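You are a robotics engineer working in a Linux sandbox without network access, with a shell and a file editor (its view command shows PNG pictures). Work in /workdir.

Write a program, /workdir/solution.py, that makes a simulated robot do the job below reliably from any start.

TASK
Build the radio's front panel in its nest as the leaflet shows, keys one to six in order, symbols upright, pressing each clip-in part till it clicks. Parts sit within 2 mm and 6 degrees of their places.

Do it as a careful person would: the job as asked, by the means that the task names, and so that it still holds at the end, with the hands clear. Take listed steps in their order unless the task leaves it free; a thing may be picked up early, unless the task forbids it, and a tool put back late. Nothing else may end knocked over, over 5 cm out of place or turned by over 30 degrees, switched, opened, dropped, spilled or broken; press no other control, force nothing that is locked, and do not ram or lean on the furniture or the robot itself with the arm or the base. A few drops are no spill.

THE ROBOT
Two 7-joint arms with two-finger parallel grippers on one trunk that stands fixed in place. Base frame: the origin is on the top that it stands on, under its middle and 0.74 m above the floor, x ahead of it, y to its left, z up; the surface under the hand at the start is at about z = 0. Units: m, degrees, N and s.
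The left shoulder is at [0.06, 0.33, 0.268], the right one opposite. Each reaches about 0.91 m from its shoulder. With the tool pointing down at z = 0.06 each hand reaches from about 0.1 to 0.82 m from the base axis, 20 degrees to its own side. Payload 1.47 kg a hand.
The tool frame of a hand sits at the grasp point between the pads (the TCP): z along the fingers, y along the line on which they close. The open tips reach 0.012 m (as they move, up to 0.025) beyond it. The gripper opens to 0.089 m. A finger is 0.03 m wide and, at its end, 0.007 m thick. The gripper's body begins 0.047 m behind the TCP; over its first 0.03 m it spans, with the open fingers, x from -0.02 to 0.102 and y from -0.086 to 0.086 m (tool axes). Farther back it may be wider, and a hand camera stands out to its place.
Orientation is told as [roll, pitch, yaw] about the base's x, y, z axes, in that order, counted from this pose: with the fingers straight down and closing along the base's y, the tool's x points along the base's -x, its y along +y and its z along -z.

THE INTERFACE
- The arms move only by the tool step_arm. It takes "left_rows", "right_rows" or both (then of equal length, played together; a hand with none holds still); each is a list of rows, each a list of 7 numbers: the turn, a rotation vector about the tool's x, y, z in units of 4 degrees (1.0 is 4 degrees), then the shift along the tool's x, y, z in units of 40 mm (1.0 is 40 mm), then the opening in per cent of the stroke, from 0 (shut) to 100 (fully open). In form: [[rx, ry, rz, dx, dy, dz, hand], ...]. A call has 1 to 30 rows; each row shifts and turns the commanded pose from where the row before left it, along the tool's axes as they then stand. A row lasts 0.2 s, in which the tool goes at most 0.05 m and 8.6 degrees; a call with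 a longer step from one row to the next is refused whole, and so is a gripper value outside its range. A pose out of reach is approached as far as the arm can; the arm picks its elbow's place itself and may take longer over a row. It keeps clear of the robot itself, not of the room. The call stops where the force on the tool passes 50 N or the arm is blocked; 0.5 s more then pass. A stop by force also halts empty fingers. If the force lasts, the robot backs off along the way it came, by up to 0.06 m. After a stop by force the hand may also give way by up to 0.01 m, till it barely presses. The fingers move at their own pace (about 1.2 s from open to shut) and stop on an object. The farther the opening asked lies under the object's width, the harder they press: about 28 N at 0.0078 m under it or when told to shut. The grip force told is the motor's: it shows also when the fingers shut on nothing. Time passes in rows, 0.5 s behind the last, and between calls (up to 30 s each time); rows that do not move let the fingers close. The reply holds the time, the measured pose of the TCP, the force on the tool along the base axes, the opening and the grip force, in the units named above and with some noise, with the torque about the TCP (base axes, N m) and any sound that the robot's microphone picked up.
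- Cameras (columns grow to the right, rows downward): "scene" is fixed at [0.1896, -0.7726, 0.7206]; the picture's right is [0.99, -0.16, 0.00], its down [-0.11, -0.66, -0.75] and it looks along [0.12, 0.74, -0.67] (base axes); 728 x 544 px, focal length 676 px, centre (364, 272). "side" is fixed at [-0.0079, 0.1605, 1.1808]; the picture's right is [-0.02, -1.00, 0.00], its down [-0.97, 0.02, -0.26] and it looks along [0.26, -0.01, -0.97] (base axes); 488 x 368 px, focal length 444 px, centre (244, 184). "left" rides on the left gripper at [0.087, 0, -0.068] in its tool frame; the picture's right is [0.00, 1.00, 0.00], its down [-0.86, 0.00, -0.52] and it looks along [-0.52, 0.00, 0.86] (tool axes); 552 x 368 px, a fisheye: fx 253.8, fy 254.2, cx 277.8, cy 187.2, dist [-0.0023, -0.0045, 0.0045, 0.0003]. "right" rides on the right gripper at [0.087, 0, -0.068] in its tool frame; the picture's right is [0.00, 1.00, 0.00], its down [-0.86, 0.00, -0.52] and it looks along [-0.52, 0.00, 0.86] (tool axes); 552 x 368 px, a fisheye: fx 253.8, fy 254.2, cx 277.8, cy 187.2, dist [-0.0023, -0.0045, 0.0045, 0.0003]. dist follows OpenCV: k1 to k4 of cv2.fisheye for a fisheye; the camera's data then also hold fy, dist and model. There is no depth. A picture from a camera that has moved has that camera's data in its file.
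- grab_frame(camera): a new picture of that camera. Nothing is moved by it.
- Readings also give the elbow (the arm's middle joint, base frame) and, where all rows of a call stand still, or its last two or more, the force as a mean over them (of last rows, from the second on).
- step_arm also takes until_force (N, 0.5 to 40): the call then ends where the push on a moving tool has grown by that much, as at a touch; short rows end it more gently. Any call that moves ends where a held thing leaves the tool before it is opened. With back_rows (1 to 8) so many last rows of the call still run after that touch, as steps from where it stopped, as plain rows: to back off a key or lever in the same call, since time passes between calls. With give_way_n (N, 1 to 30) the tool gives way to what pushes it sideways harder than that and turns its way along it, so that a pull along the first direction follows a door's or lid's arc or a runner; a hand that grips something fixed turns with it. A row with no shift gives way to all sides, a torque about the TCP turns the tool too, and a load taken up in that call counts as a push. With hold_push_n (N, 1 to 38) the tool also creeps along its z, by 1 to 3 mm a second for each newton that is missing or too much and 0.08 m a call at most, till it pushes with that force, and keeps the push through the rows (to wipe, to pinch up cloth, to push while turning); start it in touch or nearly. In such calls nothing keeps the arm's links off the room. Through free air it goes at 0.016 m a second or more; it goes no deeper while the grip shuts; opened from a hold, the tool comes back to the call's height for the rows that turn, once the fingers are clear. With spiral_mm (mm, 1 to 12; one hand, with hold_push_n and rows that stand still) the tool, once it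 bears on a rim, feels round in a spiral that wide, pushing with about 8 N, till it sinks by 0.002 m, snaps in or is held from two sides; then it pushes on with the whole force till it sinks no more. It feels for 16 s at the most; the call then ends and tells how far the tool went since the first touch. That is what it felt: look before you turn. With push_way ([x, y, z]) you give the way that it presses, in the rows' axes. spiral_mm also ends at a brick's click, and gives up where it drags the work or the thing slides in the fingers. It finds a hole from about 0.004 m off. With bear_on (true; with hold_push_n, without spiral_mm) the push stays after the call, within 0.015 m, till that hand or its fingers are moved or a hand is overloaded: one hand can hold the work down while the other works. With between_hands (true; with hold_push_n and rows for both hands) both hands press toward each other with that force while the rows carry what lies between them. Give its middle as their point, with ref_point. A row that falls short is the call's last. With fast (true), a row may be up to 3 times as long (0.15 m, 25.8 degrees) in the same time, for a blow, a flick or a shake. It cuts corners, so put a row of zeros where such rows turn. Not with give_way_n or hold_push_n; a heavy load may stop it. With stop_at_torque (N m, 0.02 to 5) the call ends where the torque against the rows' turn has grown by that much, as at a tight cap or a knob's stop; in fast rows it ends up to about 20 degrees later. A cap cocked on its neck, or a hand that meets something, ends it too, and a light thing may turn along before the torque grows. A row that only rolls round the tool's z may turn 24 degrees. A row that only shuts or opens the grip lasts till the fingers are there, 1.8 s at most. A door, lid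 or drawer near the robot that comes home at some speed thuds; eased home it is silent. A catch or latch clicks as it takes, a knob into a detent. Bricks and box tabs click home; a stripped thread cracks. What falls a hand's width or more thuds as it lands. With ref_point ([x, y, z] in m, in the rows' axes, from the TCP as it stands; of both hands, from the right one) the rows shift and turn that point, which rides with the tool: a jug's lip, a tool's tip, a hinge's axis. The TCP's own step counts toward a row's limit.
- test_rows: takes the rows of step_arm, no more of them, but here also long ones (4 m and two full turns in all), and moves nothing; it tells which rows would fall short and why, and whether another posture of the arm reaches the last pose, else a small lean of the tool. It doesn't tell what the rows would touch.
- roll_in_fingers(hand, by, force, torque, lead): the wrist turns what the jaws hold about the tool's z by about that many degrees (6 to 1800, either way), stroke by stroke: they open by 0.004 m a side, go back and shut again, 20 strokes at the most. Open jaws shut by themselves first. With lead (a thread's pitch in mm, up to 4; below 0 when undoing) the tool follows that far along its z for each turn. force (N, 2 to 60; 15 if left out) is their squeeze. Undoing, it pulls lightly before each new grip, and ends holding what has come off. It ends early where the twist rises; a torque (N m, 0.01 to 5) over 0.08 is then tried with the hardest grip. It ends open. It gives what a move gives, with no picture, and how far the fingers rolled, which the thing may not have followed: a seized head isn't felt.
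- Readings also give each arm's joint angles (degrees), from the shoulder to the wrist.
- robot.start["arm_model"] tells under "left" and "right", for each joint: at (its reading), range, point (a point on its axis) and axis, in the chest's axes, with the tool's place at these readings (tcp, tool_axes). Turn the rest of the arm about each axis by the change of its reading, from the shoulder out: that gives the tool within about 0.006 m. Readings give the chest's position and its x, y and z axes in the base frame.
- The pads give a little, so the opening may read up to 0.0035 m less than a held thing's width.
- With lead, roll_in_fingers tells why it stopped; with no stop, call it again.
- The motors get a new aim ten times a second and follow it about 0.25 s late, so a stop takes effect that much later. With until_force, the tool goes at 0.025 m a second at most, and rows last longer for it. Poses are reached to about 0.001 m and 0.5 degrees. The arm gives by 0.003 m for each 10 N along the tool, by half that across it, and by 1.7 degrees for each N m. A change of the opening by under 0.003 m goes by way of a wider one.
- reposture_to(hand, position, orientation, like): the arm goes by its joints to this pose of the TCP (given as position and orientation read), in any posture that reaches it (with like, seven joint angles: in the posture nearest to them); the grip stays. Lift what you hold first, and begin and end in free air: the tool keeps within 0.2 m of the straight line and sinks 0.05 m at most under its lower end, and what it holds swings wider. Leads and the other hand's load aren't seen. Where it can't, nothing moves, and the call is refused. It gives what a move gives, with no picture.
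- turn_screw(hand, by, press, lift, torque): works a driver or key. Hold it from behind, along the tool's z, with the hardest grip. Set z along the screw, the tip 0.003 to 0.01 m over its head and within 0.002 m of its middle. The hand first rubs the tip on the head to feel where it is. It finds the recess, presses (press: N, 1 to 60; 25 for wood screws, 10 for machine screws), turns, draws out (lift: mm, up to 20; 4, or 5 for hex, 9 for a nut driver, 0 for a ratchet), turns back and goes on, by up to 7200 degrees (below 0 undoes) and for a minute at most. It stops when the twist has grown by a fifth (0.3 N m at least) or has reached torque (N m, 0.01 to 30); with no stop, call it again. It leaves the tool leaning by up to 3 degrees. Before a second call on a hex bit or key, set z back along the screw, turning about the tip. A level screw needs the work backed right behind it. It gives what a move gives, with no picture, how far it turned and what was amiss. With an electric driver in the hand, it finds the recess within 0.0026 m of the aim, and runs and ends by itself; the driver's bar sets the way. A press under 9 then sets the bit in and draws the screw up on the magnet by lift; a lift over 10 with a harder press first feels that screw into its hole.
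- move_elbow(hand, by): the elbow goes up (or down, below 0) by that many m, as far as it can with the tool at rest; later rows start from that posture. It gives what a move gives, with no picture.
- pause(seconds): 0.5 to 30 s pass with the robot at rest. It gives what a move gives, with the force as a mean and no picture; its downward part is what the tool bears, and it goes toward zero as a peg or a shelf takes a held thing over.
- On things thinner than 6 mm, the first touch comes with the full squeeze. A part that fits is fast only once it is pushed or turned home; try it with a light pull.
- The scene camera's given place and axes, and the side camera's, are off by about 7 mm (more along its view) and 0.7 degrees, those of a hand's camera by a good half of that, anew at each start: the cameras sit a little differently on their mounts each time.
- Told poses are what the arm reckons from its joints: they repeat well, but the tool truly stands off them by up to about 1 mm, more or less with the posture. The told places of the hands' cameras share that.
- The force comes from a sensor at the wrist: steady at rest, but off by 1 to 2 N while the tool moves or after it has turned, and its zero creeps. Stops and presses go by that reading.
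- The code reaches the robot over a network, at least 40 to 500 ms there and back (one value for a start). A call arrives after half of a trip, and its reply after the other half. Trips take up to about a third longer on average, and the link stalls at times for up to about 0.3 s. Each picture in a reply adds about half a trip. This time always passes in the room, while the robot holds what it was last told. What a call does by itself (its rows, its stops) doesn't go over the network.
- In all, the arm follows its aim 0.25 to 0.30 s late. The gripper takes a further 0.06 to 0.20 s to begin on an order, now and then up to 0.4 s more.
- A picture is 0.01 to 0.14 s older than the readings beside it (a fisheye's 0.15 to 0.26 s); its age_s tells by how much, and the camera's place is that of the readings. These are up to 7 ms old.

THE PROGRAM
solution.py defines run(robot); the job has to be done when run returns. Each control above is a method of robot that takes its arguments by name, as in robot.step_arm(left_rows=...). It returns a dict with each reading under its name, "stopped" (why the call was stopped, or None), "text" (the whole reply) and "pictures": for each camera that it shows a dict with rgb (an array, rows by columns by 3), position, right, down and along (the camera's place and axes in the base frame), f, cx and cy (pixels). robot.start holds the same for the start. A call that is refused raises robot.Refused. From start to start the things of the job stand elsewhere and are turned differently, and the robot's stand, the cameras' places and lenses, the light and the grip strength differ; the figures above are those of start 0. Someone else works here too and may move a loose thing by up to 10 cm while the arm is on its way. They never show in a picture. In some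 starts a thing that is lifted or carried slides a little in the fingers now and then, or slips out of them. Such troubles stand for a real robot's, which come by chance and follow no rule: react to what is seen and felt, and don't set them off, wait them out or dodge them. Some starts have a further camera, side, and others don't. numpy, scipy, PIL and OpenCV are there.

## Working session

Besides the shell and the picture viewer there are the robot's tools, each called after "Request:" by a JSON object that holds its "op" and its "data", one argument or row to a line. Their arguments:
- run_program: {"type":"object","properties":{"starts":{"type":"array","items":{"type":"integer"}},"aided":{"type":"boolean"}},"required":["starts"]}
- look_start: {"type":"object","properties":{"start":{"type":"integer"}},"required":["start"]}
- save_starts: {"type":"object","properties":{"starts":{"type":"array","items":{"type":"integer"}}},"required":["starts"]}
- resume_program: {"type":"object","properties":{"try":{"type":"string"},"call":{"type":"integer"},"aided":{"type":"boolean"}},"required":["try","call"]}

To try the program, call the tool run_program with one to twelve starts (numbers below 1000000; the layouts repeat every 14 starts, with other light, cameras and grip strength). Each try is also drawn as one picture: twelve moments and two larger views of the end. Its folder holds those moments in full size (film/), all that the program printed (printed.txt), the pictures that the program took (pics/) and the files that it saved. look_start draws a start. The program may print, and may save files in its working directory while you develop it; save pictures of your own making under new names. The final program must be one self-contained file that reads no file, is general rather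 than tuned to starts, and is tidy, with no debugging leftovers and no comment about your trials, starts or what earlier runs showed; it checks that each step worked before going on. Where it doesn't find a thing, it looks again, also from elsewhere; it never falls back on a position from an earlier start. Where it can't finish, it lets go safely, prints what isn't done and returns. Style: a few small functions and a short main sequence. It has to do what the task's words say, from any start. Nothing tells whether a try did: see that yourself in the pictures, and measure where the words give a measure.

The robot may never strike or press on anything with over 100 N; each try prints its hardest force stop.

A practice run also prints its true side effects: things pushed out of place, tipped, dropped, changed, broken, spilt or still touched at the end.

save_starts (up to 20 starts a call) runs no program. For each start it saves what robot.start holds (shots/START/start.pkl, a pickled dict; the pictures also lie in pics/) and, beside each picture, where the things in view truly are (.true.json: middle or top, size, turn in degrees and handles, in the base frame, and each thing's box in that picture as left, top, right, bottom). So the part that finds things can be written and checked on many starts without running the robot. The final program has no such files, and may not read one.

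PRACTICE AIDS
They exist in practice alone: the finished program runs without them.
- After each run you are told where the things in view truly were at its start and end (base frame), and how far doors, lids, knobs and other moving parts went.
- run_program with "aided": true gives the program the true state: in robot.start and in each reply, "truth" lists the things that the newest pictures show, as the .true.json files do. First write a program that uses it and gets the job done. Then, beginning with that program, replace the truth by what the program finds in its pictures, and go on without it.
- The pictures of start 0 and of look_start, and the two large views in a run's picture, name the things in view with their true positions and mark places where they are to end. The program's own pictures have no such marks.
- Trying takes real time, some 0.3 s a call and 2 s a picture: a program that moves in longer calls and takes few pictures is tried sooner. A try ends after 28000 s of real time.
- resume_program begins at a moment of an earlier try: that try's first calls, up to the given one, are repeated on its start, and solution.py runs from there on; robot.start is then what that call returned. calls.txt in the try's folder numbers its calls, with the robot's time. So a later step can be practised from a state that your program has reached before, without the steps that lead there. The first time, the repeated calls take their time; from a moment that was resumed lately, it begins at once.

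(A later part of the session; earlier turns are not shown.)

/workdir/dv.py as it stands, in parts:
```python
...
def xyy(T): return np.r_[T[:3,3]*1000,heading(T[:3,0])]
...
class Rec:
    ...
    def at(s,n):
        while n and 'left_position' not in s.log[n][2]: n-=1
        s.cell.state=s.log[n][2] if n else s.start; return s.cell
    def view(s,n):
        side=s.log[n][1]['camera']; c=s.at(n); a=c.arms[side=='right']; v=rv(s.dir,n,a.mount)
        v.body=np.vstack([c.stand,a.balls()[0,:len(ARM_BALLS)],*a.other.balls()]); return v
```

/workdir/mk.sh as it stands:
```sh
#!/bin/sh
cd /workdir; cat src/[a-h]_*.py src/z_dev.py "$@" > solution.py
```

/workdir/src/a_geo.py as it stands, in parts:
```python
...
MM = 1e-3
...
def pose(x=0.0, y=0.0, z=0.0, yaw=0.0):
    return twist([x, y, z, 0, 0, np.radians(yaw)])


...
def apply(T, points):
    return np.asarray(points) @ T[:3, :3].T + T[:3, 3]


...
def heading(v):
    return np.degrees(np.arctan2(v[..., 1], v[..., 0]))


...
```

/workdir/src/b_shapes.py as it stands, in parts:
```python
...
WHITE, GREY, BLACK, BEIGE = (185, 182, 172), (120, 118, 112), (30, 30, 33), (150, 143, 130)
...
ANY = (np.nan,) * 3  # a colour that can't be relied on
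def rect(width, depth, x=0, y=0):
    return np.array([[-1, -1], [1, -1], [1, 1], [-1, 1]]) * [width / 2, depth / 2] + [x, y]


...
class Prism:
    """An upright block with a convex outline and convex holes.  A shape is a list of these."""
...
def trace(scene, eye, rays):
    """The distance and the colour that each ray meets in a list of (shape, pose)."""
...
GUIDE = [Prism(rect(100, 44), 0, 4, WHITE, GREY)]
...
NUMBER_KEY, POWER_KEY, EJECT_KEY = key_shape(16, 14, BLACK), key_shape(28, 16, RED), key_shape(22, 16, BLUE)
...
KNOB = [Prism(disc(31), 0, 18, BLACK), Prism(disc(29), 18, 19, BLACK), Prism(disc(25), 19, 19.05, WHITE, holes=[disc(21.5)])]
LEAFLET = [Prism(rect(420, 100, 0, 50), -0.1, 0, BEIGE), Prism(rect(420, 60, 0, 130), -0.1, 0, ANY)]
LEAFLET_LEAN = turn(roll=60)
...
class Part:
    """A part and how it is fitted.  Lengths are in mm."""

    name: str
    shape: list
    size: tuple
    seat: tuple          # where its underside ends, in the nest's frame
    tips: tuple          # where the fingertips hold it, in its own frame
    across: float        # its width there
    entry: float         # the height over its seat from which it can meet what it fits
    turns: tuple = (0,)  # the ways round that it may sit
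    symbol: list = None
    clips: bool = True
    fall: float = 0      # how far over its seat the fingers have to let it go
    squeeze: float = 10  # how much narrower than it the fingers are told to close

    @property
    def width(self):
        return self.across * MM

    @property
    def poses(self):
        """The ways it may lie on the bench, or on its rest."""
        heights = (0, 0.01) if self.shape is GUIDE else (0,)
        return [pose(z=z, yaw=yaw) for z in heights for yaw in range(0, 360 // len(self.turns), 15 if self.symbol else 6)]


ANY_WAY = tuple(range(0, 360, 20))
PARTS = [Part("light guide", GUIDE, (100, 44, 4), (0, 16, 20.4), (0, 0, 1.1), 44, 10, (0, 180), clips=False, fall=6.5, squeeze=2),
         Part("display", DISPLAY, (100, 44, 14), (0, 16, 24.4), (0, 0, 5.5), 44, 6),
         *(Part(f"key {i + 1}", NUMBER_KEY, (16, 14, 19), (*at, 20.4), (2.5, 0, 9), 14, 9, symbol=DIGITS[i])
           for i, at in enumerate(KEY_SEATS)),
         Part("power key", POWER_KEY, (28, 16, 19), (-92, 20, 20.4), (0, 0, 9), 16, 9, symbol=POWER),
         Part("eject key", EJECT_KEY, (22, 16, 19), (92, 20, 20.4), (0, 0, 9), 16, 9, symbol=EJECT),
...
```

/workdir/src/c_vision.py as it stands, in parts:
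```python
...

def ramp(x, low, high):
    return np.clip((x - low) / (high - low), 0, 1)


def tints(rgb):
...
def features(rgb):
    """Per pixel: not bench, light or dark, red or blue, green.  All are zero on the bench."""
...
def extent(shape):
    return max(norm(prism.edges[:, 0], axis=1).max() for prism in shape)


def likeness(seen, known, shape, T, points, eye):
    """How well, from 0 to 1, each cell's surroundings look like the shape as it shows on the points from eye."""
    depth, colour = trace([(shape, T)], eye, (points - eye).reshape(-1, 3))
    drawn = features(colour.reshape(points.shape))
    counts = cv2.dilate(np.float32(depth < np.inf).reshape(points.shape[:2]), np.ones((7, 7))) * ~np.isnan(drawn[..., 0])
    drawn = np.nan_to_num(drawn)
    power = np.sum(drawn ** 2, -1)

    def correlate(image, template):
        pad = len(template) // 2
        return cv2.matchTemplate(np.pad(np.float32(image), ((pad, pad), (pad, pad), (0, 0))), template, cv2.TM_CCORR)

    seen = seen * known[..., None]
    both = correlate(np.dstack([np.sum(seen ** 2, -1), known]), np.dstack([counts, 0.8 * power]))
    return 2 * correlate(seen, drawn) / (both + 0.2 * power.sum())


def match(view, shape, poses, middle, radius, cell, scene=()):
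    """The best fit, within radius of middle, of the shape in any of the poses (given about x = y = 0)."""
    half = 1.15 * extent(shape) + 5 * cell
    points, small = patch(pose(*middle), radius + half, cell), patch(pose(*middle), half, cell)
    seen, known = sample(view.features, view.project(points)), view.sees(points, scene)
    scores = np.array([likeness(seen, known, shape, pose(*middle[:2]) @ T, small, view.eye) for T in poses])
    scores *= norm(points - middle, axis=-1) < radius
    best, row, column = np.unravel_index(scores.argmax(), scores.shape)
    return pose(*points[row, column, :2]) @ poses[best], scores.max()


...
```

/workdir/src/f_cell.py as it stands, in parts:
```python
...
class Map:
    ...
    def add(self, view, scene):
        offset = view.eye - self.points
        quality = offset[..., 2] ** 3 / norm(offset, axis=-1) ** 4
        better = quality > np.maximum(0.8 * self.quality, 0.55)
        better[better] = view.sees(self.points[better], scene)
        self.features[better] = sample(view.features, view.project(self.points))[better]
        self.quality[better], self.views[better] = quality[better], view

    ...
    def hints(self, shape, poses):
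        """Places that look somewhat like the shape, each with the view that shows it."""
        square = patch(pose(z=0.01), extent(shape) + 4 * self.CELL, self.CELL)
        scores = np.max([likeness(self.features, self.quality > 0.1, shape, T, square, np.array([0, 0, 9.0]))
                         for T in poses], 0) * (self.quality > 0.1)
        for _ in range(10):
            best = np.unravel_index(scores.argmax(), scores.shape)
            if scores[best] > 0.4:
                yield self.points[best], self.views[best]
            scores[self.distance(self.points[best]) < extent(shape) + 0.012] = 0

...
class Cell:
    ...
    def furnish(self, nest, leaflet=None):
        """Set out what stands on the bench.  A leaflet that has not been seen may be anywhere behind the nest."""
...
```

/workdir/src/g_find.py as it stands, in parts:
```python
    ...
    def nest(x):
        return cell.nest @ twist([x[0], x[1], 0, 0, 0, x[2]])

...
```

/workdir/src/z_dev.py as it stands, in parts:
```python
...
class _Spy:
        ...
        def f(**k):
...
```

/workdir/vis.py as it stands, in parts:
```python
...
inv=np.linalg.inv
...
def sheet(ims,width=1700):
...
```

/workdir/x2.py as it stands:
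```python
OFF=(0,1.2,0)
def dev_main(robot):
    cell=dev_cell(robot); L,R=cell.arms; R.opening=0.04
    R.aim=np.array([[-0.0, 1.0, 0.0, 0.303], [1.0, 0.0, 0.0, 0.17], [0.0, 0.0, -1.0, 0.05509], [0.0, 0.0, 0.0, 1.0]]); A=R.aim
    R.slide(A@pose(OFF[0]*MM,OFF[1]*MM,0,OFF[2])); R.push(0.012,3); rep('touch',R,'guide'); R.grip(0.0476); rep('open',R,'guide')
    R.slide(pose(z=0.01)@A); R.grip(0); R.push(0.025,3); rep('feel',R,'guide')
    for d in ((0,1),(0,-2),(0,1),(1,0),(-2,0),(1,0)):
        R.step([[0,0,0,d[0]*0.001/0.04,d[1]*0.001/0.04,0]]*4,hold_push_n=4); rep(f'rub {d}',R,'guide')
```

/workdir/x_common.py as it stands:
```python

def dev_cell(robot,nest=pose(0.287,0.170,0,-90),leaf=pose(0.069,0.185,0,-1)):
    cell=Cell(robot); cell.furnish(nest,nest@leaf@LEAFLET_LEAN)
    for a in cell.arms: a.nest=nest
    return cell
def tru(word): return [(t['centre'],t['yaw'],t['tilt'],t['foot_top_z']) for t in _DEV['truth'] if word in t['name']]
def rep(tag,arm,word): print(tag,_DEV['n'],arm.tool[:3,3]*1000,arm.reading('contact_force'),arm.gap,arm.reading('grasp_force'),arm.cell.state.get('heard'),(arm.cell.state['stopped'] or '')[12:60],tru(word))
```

Request:
{"op": "resume_program", "data": {
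  "try": "016_start14",
  "call": 88,
  "aided": true
}}

```text
start 14: the program ran to its end; ended at 216 s after 12 calls; force stops 0; side effects: fascia guide is still touched; picture: runs/017_start14/film.png
truly, at the start (base frame, m): white light guide middle [0.39, -0.192, 0.012], turned -108.0 degrees; silver knob ring middle [0.168, 0.331, 0.004], turned -47.0 degrees; silver knob ring middle [0.135, 0.424, 0.004], turned -3.0 degrees; display middle [0.408, 0.137, 0.007], turned 68.0 degrees; number one key middle [0.149, -0.005, 0.01], turned -47.0 degrees; number two key middle [0.434, 0.045, 0.01], turned -74.0 degrees; number three key middle [0.205, -0.154, 0.01], turned -109.0 degrees; number four key middle [0.2, 0.01, 0.01], turned -120.0 degrees; number five key middle [0.291, -0.115, 0.01], turned -72.0 degrees; number six key middle [0.244, -0.078, 0.01], turned -91.0 degrees; red power key middle [0.175, -0.052, 0.01], turned -65.0 degrees; blue eject key middle [0.174, -0.232, 0.01], turned 47.0 degrees; black bezel middle [0.398, 0.531, 0.009], turned 180.0 degrees; silver slot trim middle [0.361, 0.382, 0.006], turned 56.0 degrees; black fascia knob middle [0.156, 0.078, 0.01], turned 6.0 degrees; black fascia knob middle [0.4, -0.369, 0.01], turned -71.0 degrees
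truly, at the end (base frame, m): white light guide middle [0.303, 0.17, 0.022], turned -90.0 degrees; silver knob ring middle [0.168, 0.331, 0.004], turned -47.0 degrees; silver knob ring middle [0.135, 0.424, 0.004], turned -3.0 degrees; display middle [0.408, 0.137, 0.007], turned 68.0 degrees; number one key middle [0.149, -0.005, 0.01], turned -47.0 degrees; number two key middle [0.434, 0.045, 0.01], turned -74.0 degrees; number three key middle [0.205, -0.154, 0.01], turned -109.0 degrees; number four key middle [0.2, 0.01, 0.01], turned -120.0 degrees; number five key middle [0.291, -0.115, 0.01], turned -72.0 degrees; number six key middle [0.241, 0.115, 0.03], turned -90.0 degrees; red power key middle [0.175, -0.052, 0.01], turned -65.0 degrees; blue eject key middle [0.174, -0.232, 0.01], turned 47.0 degrees; black bezel middle [0.398, 0.531, 0.009], turned 180.0 degrees; silver slot trim middle [0.361, 0.382, 0.006], turned 56.0 degrees; black fascia knob middle [0.156, 0.078, 0.01], turned 6.0 degrees; black fascia knob middle [0.4, -0.369, 0.01], turned -71.0 degrees
touch 2 [303.8 170.6  51. ] [0.2, -0.1, 0.7] 0.044 7.9 None ow 8 (right hand): the force on the tool changed [([0.303, 0.171, 0.03], -90.0, 0, [0.028, 0.032])]
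open 3 [303.7 170.6  50.9] [0.0, 0.1, 0.0] 0.0475 0.1 None  [([0.303, 0.17, 0.022], -90.0, 0, [0.02, 0.024])]
feel 6 [302.6 170.2  48. ] [0.1, 0.0, 0.6] 0.0 17.0 None ow 20 (right hand): the force on the tool change [([0.303, 0.17, 0.022], -90.0, 0, [0.02, 0.024])]
rub (0, 1) 7 [305.6 171.   48.2] [-2.8, -0.7, 4.6] 0.0 15.3 None  [([0.303, 0.17, 0.022], -90.0, 0, [0.02, 0.024])]
rub (0, -2) 8 [301.3 170.2  48.2] [1.9, -1.0, 4.0] 0.0 17.1 None  [([0.303, 0.17, 0.022], -90.0, 0, [0.02, 0.024])]
rub (0, 1) 9 [301.8 170.7  48.2] [-2.1, -0.5, 4.8] 0.0 15.1 None  [([0.303, 0.17, 0.022], -90.0, 0, [0.02, 0.024])]
rub (1, 0) 10 [303.3 173.6  48.3] [-0.7, -2.4, 3.9] 0.0 15.0 None  [([0.303, 0.17, 0.022], -90.0, 0, [0.02, 0.024])]
rub (-2, 0) 11 [302.8 167.6  48.2] [-0.6, 2.1, 3.6] 0.0 17.2 None  [([0.303, 0.17, 0.022], -90.0, 0, [0.02, 0.024])]
rub (1, 0) 12 [303.3 168.8  48.1] [-0.7, -3.5, 6.2] 0.0 15.0 None  [([0.303, 0.17, 0.022], -90.0, 0, [0.02, 0.024])]
dev: robot time 215.3 real 233 cpu 1
```

```bash
cd /workdir && sed -i 's/^OFF=.*/OFF=(1.5,3,2)/' x2.py && ./mk.sh x_common.py x2.py
```

```text
(no output)
```

Request:
{"op": "resume_program", "data": {
  "try": "016_start14",
  "call": 88,
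  "aided": true
}}

```text
start 14: the program ran to its end; ended at 215 s after 12 calls; force stops 0; side effects: fascia guide is still touched; picture: runs/018_start14/film.png
truly, at the start (base frame, m): white light guide middle [0.39, -0.192, 0.012], turned -108.0 degrees; silver knob ring middle [0.168, 0.331, 0.004], turned -47.0 degrees; silver knob ring middle [0.135, 0.424, 0.004], turned -3.0 degrees; display middle [0.408, 0.137, 0.007], turned 68.0 degrees; number one key middle [0.149, -0.005, 0.01], turned -47.0 degrees; number two key middle [0.434, 0.045, 0.01], turned -74.0 degrees; number three key middle [0.205, -0.154, 0.01], turned -109.0 degrees; number four key middle [0.2, 0.01, 0.01], turned -120.0 degrees; number five key middle [0.291, -0.115, 0.01], turned -72.0 degrees; number six key middle [0.244, -0.078, 0.01], turned -91.0 degrees; red power key middle [0.175, -0.052, 0.01], turned -65.0 degrees; blue eject key middle [0.174, -0.232, 0.01], turned 47.0 degrees; black bezel middle [0.398, 0.531, 0.009], turned 180.0 degrees; silver slot trim middle [0.361, 0.382, 0.006], turned 56.0 degrees; black fascia knob middle [0.156, 0.078, 0.01], turned 6.0 degrees; black fascia knob middle [0.4, -0.369, 0.01], turned -71.0 degrees
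truly, at the end (base frame, m): white light guide middle [0.303, 0.17, 0.022], turned -90.0 degrees; silver knob ring middle [0.168, 0.331, 0.004], turned -47.0 degrees; silver knob ring middle [0.135, 0.424, 0.004], turned -3.0 degrees; display middle [0.408, 0.137, 0.007], turned 68.0 degrees; number one key middle [0.149, -0.005, 0.01], turned -47.0 degrees; number two key middle [0.434, 0.045, 0.01], turned -74.0 degrees; number three key middle [0.205, -0.154, 0.01], turned -109.0 degrees; number four key middle [0.2, 0.01, 0.01], turned -120.0 degrees; number five key middle [0.291, -0.115, 0.01], turned -72.0 degrees; number six key middle [0.241, 0.115, 0.03], turned -90.0 degrees; red power key middle [0.175, -0.052, 0.01], turned -65.0 degrees; blue eject key middle [0.174, -0.232, 0.01], turned 47.0 degrees; black bezel middle [0.398, 0.531, 0.009], turned 180.0 degrees; silver slot trim middle [0.361, 0.382, 0.006], turned 56.0 degrees; black fascia knob middle [0.156, 0.078, 0.01], turned 6.0 degrees; black fascia knob middle [0.4, -0.369, 0.01], turned -71.0 degrees
touch 2 [306.1 171.7  50.9] [0.0, 0.1, 0.5] 0.044 8.2 None ow 7 (right hand): the force on the tool changed [([0.306, 0.173, 0.03], -92.0, 0, [0.028, 0.032])]
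open 3 [306.1 171.7  50.9] [0.0, 0.0, 0.1] 0.0475 0.1 None  [([0.304, 0.173, 0.028], -92.0, 6, [0.021, 0.035])]
feel 6 [303.1 170.4  52.9] [0.1, -0.1, 0.5] 0.0 15.0 None ow 15 (right hand): the force on the tool change [([0.303, 0.173, 0.026], -90.0, 4, [0.02, 0.032])]
rub (0, 1) 7 [306.  171.5  52.7] [-2.7, -1.0, 4.2] 0.0 15.0 None  [([0.303, 0.174, 0.026], -90.0, 4, [0.02, 0.032])]
rub (0, -2) 8 [302.5 170.   52.7] [2.6, -1.0, 4.6] 0.0 15.0 None  [([0.303, 0.173, 0.026], -90.0, 4, [0.02, 0.032])]
rub (0, 1) 9 [302.8 170.7  52.8] [-1.2, -1.2, 4.6] 0.0 14.5 None  [([0.303, 0.174, 0.026], -90.0, 4, [0.02, 0.032])]
rub (1, 0) 10 [303.  174.5  52.9] [-0.6, -0.3, 3.6] 0.0 15.0 None  [([0.303, 0.178, 0.026], -90.0, 5, [0.02, 0.032])]
rub (-2, 0) 11 [303.6 165.3  50. ] [-0.1, 0.1, -0.1] 0.0 17.3 None  [([0.303, 0.17, 0.022], -90.0, 0, [0.02, 0.024])]
rub (1, 0) 12 [303.6 169.8  48.3] [-0.6, -3.9, 6.6] 0.0 14.8 None  [([0.303, 0.17, 0.022], -90.0, 0, [0.02, 0.024])]
dev: robot time 214.7 real 39 cpu 1
```

```bash
cd /workdir && python3 -c "
from dv import *
ims=[]
for d in ('015_start0','015_start1'):
    R=Rec(d); v=R.view(9); ims.append(cv2.resize(v.raw[...,::-1],None,fx=1.5,fy=1.5)); f=v.features; ims.append(cv2.resize(np.uint8(np.dstack([f[...,0],f[...,1]+.5,f[...,0]])*255),None,fx=1.5,fy=1.5)); print(apply(inv(R.cell.nest),v.eye))
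cv2.imwrite('v/a.png',sheet(ims))"
```

```text
[-0.    0.01  0.35]
[-0.02  0.01  0.34]
```

View /workdir/v/a.png

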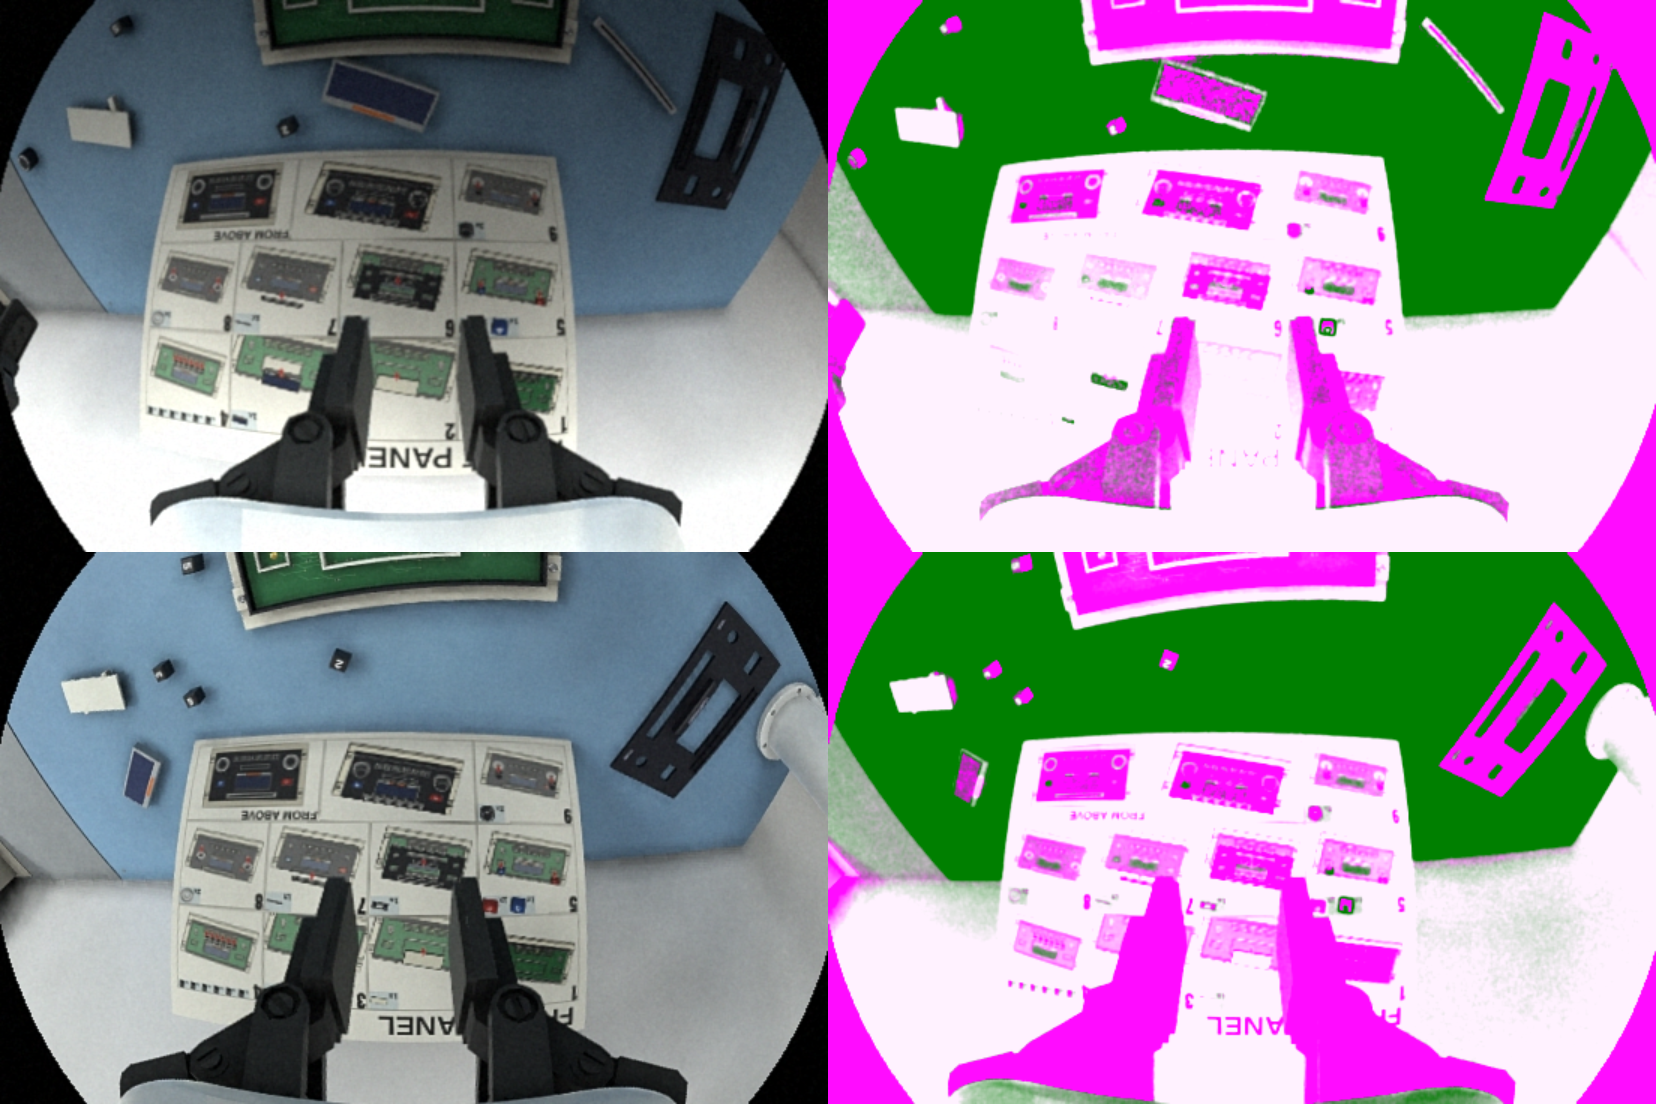

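```bash
cd /workdir && python3 - <<'E'
s=open('src/b_shapes.py').read()
s=s.replace("LEAFLET = [Prism(rect(420, 100, 0, 50), -0.1, 0, BEIGE), Prism(rect(420, 60, 0, 130), -0.1, 0, ANY)]",
"LEAFLET = [Prism(rect(420, 80, 0, 40), -0.1, 0, BEIGE), Prism(rect(400, 80, 0, 52), 0, 0.1, ANY),\n           Prism(rect(480, 60, 0, 110), 0, 0.1, ANY)]")
a=s.index('    @property\n    def poses'); b=s.index('ANY_WAY =')
s=s[:a]+'''    def poses(self, cell):
        """The ways it may lie on the bench or on its rest, as finely as a picture with such cells tells them apart."""
        sweep = 90 if self.shape is NUMBER_KEY else 180 if self.symbol else 360 / len(self.turns)
        count = 1 if self.turns == ANY_WAY else int(np.radians(sweep) * self.size[0] * MM / (3 * cell)) + 1
        heights = (0, 0.01) if self.shape is GUIDE else (0,)
        return [pose(z=z, yaw=sweep * i / count) for z in heights for i in range(count)]


'''+s[b:]
open('src/b_shapes.py','w').write(s)
s=open('src/c_vision.py').read()
s=s.replace('''    counts = cv2.dilate(np.float32(depth < np.inf).reshape(points.shape[:2]), np.ones((7, 7))) * ~np.isnan(drawn[..., 0])
''','''    margin = np.ones([2 * round(MARGIN / norm(points[0, 1] - points[0, 0])) + 1] * 2)
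    counts = cv2.dilate(np.float32(drawn[..., 0] > 0), margin) * ~np.isnan(drawn[..., 0])
''').replace("    depth, colour = trace([(shape, T)], eye, (points - eye).reshape(-1, 3))\n    drawn = features(colour.reshape(points.shape))",
"    drawn = features(trace([(shape, T)], eye, (points - eye).reshape(-1, 3))[1].reshape(points.shape))")
s=s.replace("half = 1.15 * extent(shape) + 5 * cell","half = 1.1 * extent(shape) + MARGIN")
s=s.replace("\n\n\ndef ramp","\nMARGIN = 0.012  # of bare bench that is expected around a thing\n\n\ndef ramp",1)
open('src/c_vision.py','w').write(s)
s=open('src/f_cell.py').read()
s=s.replace("yield self.points[best], self.views[best]","yield scores[best], self.points[best], self.views[best]").replace("extent(shape) + 4 * self.CELL","extent(shape) + MARGIN")
open('src/f_cell.py','w').write(s)
E
cat > t7.py <<'E'
from dv import *
NAMES={"light guide": "guide", "display": "display", "power key": "power", "eject key": "eject", "bezel": "bezel", "slot trim": "trim","left ring": "ring", "left knob": "fascia knob","key 1":"number"}
ims=[]
for d in ('015_start0','015_start1'):
    R=Rec(d); c=R.cell; v=R.view(9); t=time.time()
    poses=[pose(yaw=heading(c.nest[:3, 0]) + yaw) @ LEAFLET_LEAN for yaw in np.arange(-15, 16, 1.5)]
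    L,s=match(v,LEAFLET,poses,apply(c.nest,(0,.22,0)),0.2,0.004); print(xyy(inv(c.nest)@L),s,time.time()-t)
    c.furnish(c.nest,L); t=time.time()
    for n in R.pics[2:11]: c.map.add(R.view(n),c.scene)
    print('add',time.time()-t)
    f=c.map.features; ims.append(cv2.resize(np.uint8(np.dstack([f[...,0],(f[...,1]+.5)*(c.map.quality>.1),f[...,0]])*255)[::-1],None,fx=2,fy=2))
    for p in PARTS:
        if p.name in NAMES:
            t=time.time(); H=list(c.map.hints(p.shape,p.poses(0.003)))
            print(p.name,[(round(float(s),2),'T' if any(NAMES[p.name] in x['name'] and norm(at[:2]-x['centre'][:2])<.015 for x in v.truth) else '') for s,at,_ in H],round(time.time()-t,1))
cv2.imwrite('v/a.png',sheet(ims))
E
python3 t7.py
```

```text
[ 72.14 180.25   0.    -1.5 ] 0.9128584 1.2727832794189453
add 1.1596856117248535
light guide [(0.87, 'T'), (0.7, ''), (0.69, ''), (0.58, ''), (0.58, ''), (0.57, ''), (0.56, ''), (0.53, ''), (0.52, ''), (0.52, '')] 3.6
display [(0.82, 'T'), (0.75, ''), (0.74, ''), (0.65, ''), (0.62, ''), (0.57, ''), (0.54, ''), (0.44, ''), (0.43, ''), (0.42, '')] 4.3
key 1 [(0.81, 'T'), (0.8, 'T'), (0.77, 'T'), (0.77, 'T'), (0.72, 'T'), (0.7, 'T'), (0.63, ''), (0.56, ''), (0.5, ''), (0.5, '')] 0.2
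power key [(0.67, 'T'), (0.58, ''), (0.55, ''), (0.55, ''), (0.52, ''), (0.52, ''), (0.52, ''), (0.51, ''), (0.49, ''), (0.47, '')] 0.5
eject key [(0.72, ''), (0.65, ''), (0.64, ''), (0.63, ''), (0.61, ''), (0.58, ''), (0.55, ''), (0.51, ''), (0.49, ''), (0.48, '')] 0.4
bezel [(0.84, 'T'), (0.42, '')] 9.2
slot trim [(0.92, 'T'), (0.79, ''), (0.77, ''), (0.76, ''), (0.75, ''), (0.72, ''), (0.65, ''), (0.6, ''), (0.52, ''), (0.47, '')] 2.6
left ring [(0.91, 'T'), (0.9, 'T'), (0.62, ''), (0.6, ''), (0.6, ''), (0.59, ''), (0.56, ''), (0.56, ''), (0.55, ''), (0.52, '')] 0.1
left knob [(0.75, 'T'), (0.71, ''), (0.68, ''), (0.67, ''), (0.66, ''), (0.64, ''), (0.62, ''), (0.61, ''), (0.6, ''), (0.59, '')] 0.1
[ 36.76 217.07   0.    -6.  ] 0.9401546 1.1897187232971191
add 0.8426756858825684
light guide [(0.81, 'T'), (0.66, ''), (0.59, ''), (0.57, ''), (0.56, ''), (0.54, ''), (0.53, ''), (0.48, ''), (0.43, ''), (0.41, '')] 3.4
display [(0.69, ''), (0.68, ''), (0.63, ''), (0.62, ''), (0.5, ''), (0.46, ''), (0.41, '')] 4.2
key 1 [(0.82, 'T'), (0.78, 'T'), (0.77, 'T'), (0.77, 'T'), (0.69, 'T'), (0.66, 'T'), (0.56, ''), (0.5, ''), (0.5, ''), (0.5, '')] 0.2
power key [(0.63, 'T'), (0.58, ''), (0.58, ''), (0.51, ''), (0.49, ''), (0.48, ''), (0.45, ''), (0.44, ''), (0.44, ''), (0.44, '')] 0.5
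eject key [(0.63, ''), (0.63, ''), (0.61, ''), (0.58, ''), (0.55, ''), (0.53, ''), (0.5, ''), (0.44, ''), (0.44, ''), (0.43, '')] 0.4
bezel [(0.89, 'T'), (0.54, ''), (0.51, '')] 8.2
slot trim [(0.82, ''), (0.8, 'T'), (0.78, ''), (0.76, ''), (0.76, ''), (0.52, ''), (0.5, ''), (0.5, ''), (0.48, ''), (0.47, '')] 2.2
left ring [(0.95, 'T'), (0.71, ''), (0.64, ''), (0.56, ''), (0.55, ''), (0.55, ''), (0.54, ''), (0.51, ''), (0.5, ''), (0.5, '')] 0.1
left knob [(0.71, 'T'), (0.71, ''), (0.69, ''), (0.64, ''), (0.57, ''), (0.57, ''), (0.56, ''), (0.56, ''), (0.56, ''), (0.55, '')] 0.1
```

View /workdir/v/a.png

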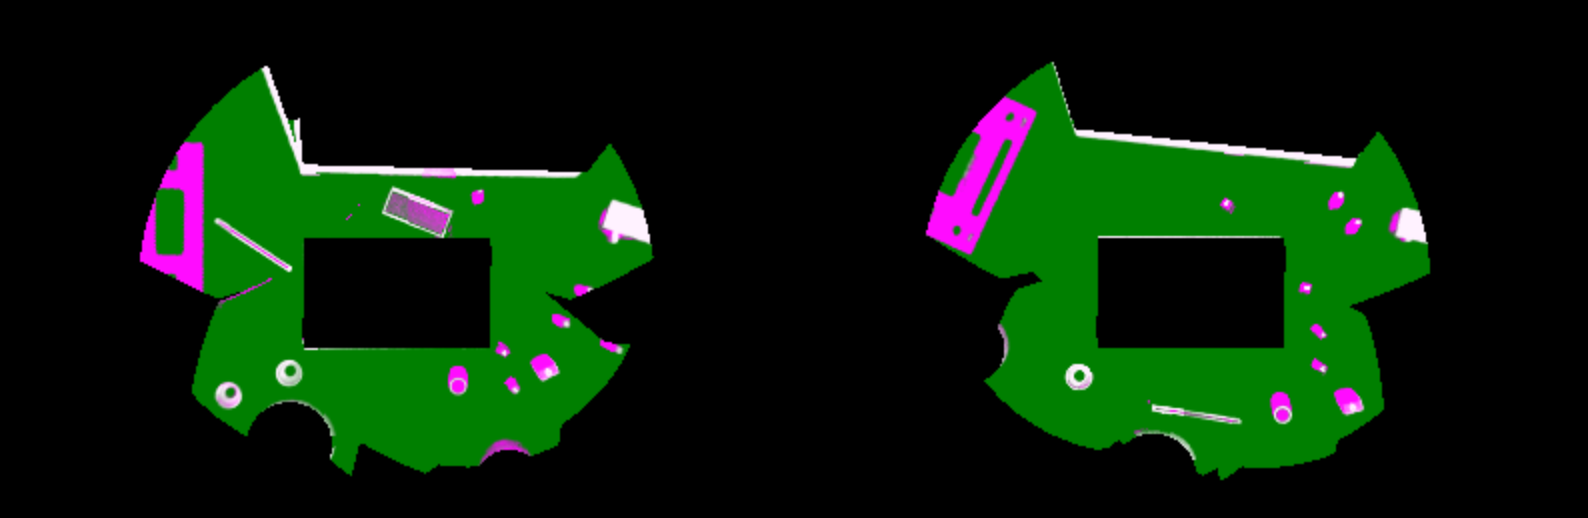

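```bash
cd /workdir && ls && wc -l src/*.py && cat src/a_geo.py src/b_shapes.py
```

```text
an3.py
cal28.pkl
dv.py
exp2.py
exp3.py
exp_head.py
glyphs.pkl
kin.py
lib0.py
m1.py
m10.py
m2.py
m3.py
m4.py
m5.py
m6.py
m7.py
m8.py
m9.py
mk.sh
mock.py
nestpar.pkl
nt.sh
par28b.pkl
par28cam.pkl
par28tool.pkl
pics
runs
sh.sh
shots
solution.py
src
start0
t1.py
t2.py
t3.py
t4.py
t5.py
t6.py
t7.py
tr.py
ut.py
v
vis.py
x1.py
x2.py
x_common.py
   72 src/a_geo.py
  158 src/b_shapes.py
  215 src/c_vision.py
  104 src/d_kin.py
  164 src/e_arm.py
  129 src/f_cell.py
  122 src/g_find.py
  142 src/h_job.py
   75 src/z_dev.py
 1181 total
"""Builds the radio's front panel in its nest, part by part, in the leaflet's order.

A part's own frame has its origin in the middle of its underside, x to the right and y up as its
symbol is read.  Shapes are given in mm; poses are 4 x 4 matrices in m in the base frame.
"""
import itertools
from dataclasses import dataclass

import cv2
import numpy as np
from numpy.linalg import inv, norm
from scipy.sparse.csgraph import dijkstra
from scipy.spatial.distance import cdist
from scipy.spatial.transform import Rotation

MM = 1e-3
DOWN = np.diag([-1.0, 1.0, -1.0, 1.0])  # the tool's axes with the fingers straight down
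STROKE = 0.0888


# ---------------------------------------------------------------- geometry

def twist(v):
    """The pose with the shift v[:3] and the rotation vector v[3:]."""
    T = np.eye(4)
    T[:3, :3] = cv2.Rodrigues(np.array(v[3:], float))[0]
    T[:3, 3] = v[:3]
    return T


def pose(x=0.0, y=0.0, z=0.0, yaw=0.0):
    return twist([x, y, z, 0, 0, np.radians(yaw)])


def turn(roll=0.0, pitch=0.0):
    return twist([0, 0, 0, np.radians(roll), np.radians(pitch), 0])


def apply(T, points):
    return np.asarray(points) @ T[:3, :3].T + T[:3, 3]


def rotvec(T):
    return Rotation.from_matrix(T[..., :3, :3]).as_rotvec()


def heading(v):
    return np.degrees(np.arctan2(v[..., 1], v[..., 0]))


def wrap(angle):
    return (angle + 180) % 360 - 180


def grid(*axes):
    return np.array(list(itertools.product(*axes)), float)


def fingertip(gap):
    """How far the fingertips reach beyond the TCP at this opening."""
    return np.interp(gap, [0, 0.012, 0.025, 0.0359, 0.0489, 0.0667, STROKE],
                     [0.024, 0.025, 0.025, 0.0242, 0.0229, 0.0192, 0.0121])


def box_gaps(balls, box):
    """Each ball's distance from a box, given as (frame, lowest corner, highest corner)."""
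    frame, low, high = box
    centres = apply(inv(frame), balls[..., :3])
    beyond = np.maximum(low - centres, centres - high)
    return norm(np.maximum(beyond, 0), axis=-1) + np.minimum(beyond.max(-1), 0) - balls[..., 3]


# ---------------------------------------------------------------- shapes

BENCH = np.float32([85, 120, 155])
WHITE, GREY, BLACK, BEIGE = (185, 182, 172), (120, 118, 112), (30, 30, 33), (150, 143, 130)
RED, BLUE, NAVY, ORANGE, GREEN = (160, 35, 35), (30, 55, 130), (45, 52, 95), (210, 110, 50), (35, 85, 45)
ANY = (np.nan,) * 3  # a colour that can't be relied on


def rect(width, depth, x=0, y=0):
    return np.array([[-1, -1], [1, -1], [1, 1], [-1, 1]]) * [width / 2, depth / 2] + [x, y]


def disc(diameter, x=0, y=0):
    angles = np.arange(32) * np.pi / 16
    return np.c_[np.cos(angles), np.sin(angles)] * diameter / 2 + [x, y]


class Prism:
    """An upright block with a convex outline and convex holes.  A shape is a list of these."""

    def __init__(self, outline, low, high, top, side=None, holes=()):
        self.loops = [loop * MM for loop in (outline, *holes)]
        self.z = np.array([low, high]) * MM
        self.top, self.side = top, side or top
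        points, ways = [], []
        for loop in self.loops:
            lower, upper = (np.c_[loop, np.full(len(loop), z)] for z in self.z)
            lines = list(zip(upper, np.roll(upper, 1, 0)))
            if high - low > 0.3:
                lines += [*zip(lower, np.roll(lower, 1, 0)), *zip(lower, upper)]
            for a, b in lines:
                count = int(norm(b - a) / (1.5 * MM)) + 1
                points.append(np.linspace(a, b, 2 * count + 1)[1::2])
                ways.append(np.tile((b - a) / norm(b - a), (count, 1)))
        self.edges = np.stack([np.vstack(points), np.vstack(ways)], 1)

    def cast(self, eye, rays):
        """How far each ray goes till it meets the block, and whether it meets its top."""
        def span(loop):
            normals = (np.roll(loop, -1, 0) - loop)[:, ::-1] * [1, -1]
            rate = normals @ rays[:, :2].T + 1e-15
            t = np.sum(normals * (loop - eye[:2]), 1, keepdims=True) / rate
            return np.where(rate < 0, t, -99).max(0), np.where(rate > 0, t, 99).min(0)

        to_bottom, to_top = (self.z[:, None] - eye[2]) / (rays[:, 2] + 1e-15)
        enter, leave = span(self.loops[0])
        enter, leave = np.maximum(enter, np.minimum(to_bottom, to_top)), np.minimum(leave, np.maximum(to_bottom, to_top))
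        for hole in self.loops[1:]:
            a, b = span(hole)
            enter = np.where((a < enter) & (enter < b), b, enter)
        return np.where((enter < leave) & (enter > 0), enter, np.inf), enter == to_top


def trace(scene, eye, rays):
    """The distance and the colour that each ray meets in a list of (shape, pose)."""
    depth, colour = np.full(len(rays), np.inf), np.tile(BENCH, (len(rays), 1))
    for shape, T in scene:
        local = apply(inv(T), eye), rays @ T[:3, :3]
        for prism in shape:
            distance, on_top = prism.cast(*local)
            nearer = distance < depth
            depth[nearer] = distance[nearer]
            colour[nearer] = np.where(on_top[nearer, None], prism.top, prism.side)
    return depth, colour


def finger_shape(gap):
    y, z = gap / 2 / MM, fingertip(gap) / MM
    return [Prism(rect(width + 3, thick + 2, 0, side * (y + thick / 2)), z - far, z - near + 1, ANY)
            for side in (-1, 1) for width, thick, near, far in ((30, 7, 0, 45), (32, 15, 13, 45), (40, 90, 33, 100))
            ] + [Prism(rect(70, 130), -100, -47, ANY)]


def key_shape(width, depth, colour):
    return [Prism(rect(width, depth), 0, 18, colour), Prism(rect(width - 1.8, depth - 1.8), 18, 19, colour)]


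KEY_SEATS = [(22 * i - 55, -46) for i in range(6)]
SHAFTS = [(-96, -32), (96, -32)]
NEST = [Prism(rect(274, 163), 0, 11.3, BEIGE, ANY), Prism(rect(242, 131), 19, 20.4, GREEN),
        Prism(rect(243, 132), 11.3, 28.6, BLACK, holes=[rect(235, 124.6)]),
        Prism(rect(131.3, 19.3, 0, -46), 20.4, 26.2, WHITE, GREY, [rect(17.3, 15.3, *at) for at in KEY_SEATS]),
        *(Prism(rect(w + 4, d + 4, x, y), 20.4, top, WHITE, GREY, [rect(w, d, x, y)])
          for w, d, x, y, top in ((101, 45, 0, 16, 27.6), (29.3, 17.3, -92, 20, 26.2), (23.3, 17.3, 92, 20, 26.2))),
        *(Prism(rect(16, 26, *at), 0, 26, ANY) for at in grid((-129, 129), (-50, 50))),
        *(Prism(rect(width, width, *at), 0, top, ANY) for at in SHAFTS for width, top in ((15, 39), (7, 52)))]
GUIDE = [Prism(rect(100, 44), 0, 4, WHITE, GREY)]
DISPLAY = [Prism(rect(100, 44), 0, 13.4, WHITE, GREY), Prism(rect(98.6, 42.6), 13.4, 14, WHITE),
           Prism(rect(94.3, 33.2, 0, 2.1), 14, 14.05, NAVY), Prism(rect(40, 4.4, 0, -18), 14, 14.05, ORANGE)]
NUMBER_KEY, POWER_KEY, EJECT_KEY = key_shape(16, 14, BLACK), key_shape(28, 16, RED), key_shape(22, 16, BLUE)
BEZEL = [Prism(rect(243, 132), 0, 5.5, BLACK, holes=[
             rect(101.6, 45.7, 0, 16), rect(127.8, 15.7, 0, -46), rect(29.6, 17.6, -92, 20), rect(23.6, 17.6, 92, 20),
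             *(disc(16.5, *at) for at in SHAFTS)]),
         Prism(rect(80, 12, 0, -22), 5.5, 17, BLACK), Prism(rect(141, 15, 0, 53), 5.5, 10, BLACK, holes=[rect(137, 11, 0, 53)])]
TRIM = [Prism(rect(136, 10), 0, 12, WHITE, ANY), Prism(rect(126, 2.6), 12, 12.05, BLACK)]
RING = [Prism(disc(41), 0, 8, WHITE, ANY, [disc(35)]), Prism(disc(40), 0, 2.2, WHITE, ANY, [disc(16.7)])]
KNOB = [Prism(disc(31), 0, 18, BLACK), Prism(disc(29), 18, 19, BLACK), Prism(disc(25), 19, 19.05, WHITE, holes=[disc(21.5)])]
LEAFLET = [Prism(rect(420, 80, 0, 40), -0.1, 0, BEIGE), Prism(rect(400, 80, 0, 52), 0, 0.1, ANY),
           Prism(rect(480, 60, 0, 110), 0, 0.1, ANY)]
LEAFLET_LEAN = turn(roll=60)
LEAFLET_OUTLINE = [Prism(rect(426, 312, 0, 152), -1, 0, ANY), Prism(rect(426, 150, 0, 90), -165, 0, ANY)]
NEST_OUTLINE = [Prism(rect(276, 165), 0, 12, ANY), Prism(rect(275, 133), 12, 30, ANY)]

# The keys' symbols as pen strokes: x, y, x, y ... in tenths of a mm.
DIGITS = [[[-23, 22, 2, 35, 2, -34], [-21, -34, 23, -34]],
          [[-21, 23, -13, 33, 0, 36, 15, 32, 21, 20, 14, 5, -12, -16, -22, -33, 22, -33]],
          [[-21, 24, -12, 34, 0, 36, 15, 32, 20, 21, 13, 7, -4, 1, 14, -4, 22, -18, 15, -32, 0, -36, -14, -32, -22, -22]],
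          [[11, -35, 11, 35, 6, 35, -27, -17, 25, -17]],
          [[17, 35, -19, 35, -21, 3, 2, 9, 17, 3, 23, -13, 16, -29, -1, -35, -14, -32, -22, -23]],
          [[18, 27, 2, 36, -14, 29, -21, 8, -21, -14, -13, -31, 1, -36, 16, -30, 22, -14, 16, 2, 2, 8, -19, -2]]]
POWER = [disc(76, 0, -4)[np.arange(33) % 32], [0, 0, 0, 53]]
EJECT = [[-34, -2, 34, -2, 0, 39, -34, -2, 10, 14, 0, 22], [-40, -32, 40, -32, 40, -39, -40, -39]]


@dataclass(eq=False)
class Part:
    """A part and how it is fitted.  Lengths are in mm."""

    name: str
    shape: list
    size: tuple
    seat: tuple          # where its underside ends, in the nest's frame
    tips: tuple          # where the fingertips hold it, in its own frame
    across: float        # its width there
    entry: float         # the height over its seat from which it can meet what it fits
    turns: tuple = (0,)  # the ways round that it may sit
    symbol: list = None
    clips: bool = True
    fall: float = 0      # how far over its seat the fingers have to let it go
    squeeze: float = 10  # how much narrower than it the fingers are told to close

    @property
    def width(self):
        return self.across * MM

    def poses(self, cell):
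        """The ways it may lie on the bench or on its rest, as finely as a picture with such cells tells them apart."""
        sweep = 90 if self.shape is NUMBER_KEY else 180 if self.symbol else 360 / len(self.turns)
        count = 1 if self.turns == ANY_WAY else int(np.radians(sweep) * self.size[0] * MM / (3 * cell)) + 1
        heights = (0, 0.01) if self.shape is GUIDE else (0,)
        return [pose(z=z, yaw=sweep * i / count) for z in heights for i in range(count)]


ANY_WAY = tuple(range(0, 360, 20))
PARTS = [Part("light guide", GUIDE, (100, 44, 4), (0, 16, 20.4), (0, 0, 1.1), 44, 10, (0, 180), clips=False, fall=6.5, squeeze=2),
         Part("display", DISPLAY, (100, 44, 14), (0, 16, 24.4), (0, 0, 5.5), 44, 6),
         *(Part(f"key {i + 1}", NUMBER_KEY, (16, 14, 19), (*at, 20.4), (2.5, 0, 9), 14, 9, symbol=DIGITS[i])
           for i, at in enumerate(KEY_SEATS)),
         Part("power key", POWER_KEY, (28, 16, 19), (-92, 20, 20.4), (0, 0, 9), 16, 9, symbol=POWER),
         Part("eject key", EJECT_KEY, (22, 16, 19), (92, 20, 20.4), (0, 0, 9), 16, 9, symbol=EJECT),
         Part("bezel", BEZEL, (243, 132, 17), (0, 0, 28.4), (0, -22, 7.5), 12, 14),
         Part("slot trim", TRIM, (136, 10, 12), (0, 53, 34.2), (0, 0, 6.5), 10, 8, (0, 180)),
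         *(Part(f"{side} ring", RING, (41, 41, 8), (*at, 34), (0, 0, 1.5), 41, 8, ANY_WAY, clips=False)
           for side, at in zip(("left", "right"), SHAFTS)),
         *(Part(f"{side} knob", KNOB, (31, 31, 19), (*at, 38.5), (0, 0, 8), 31, 15, ANY_WAY)
           for side, at in zip(("left", "right"), SHAFTS))]
```

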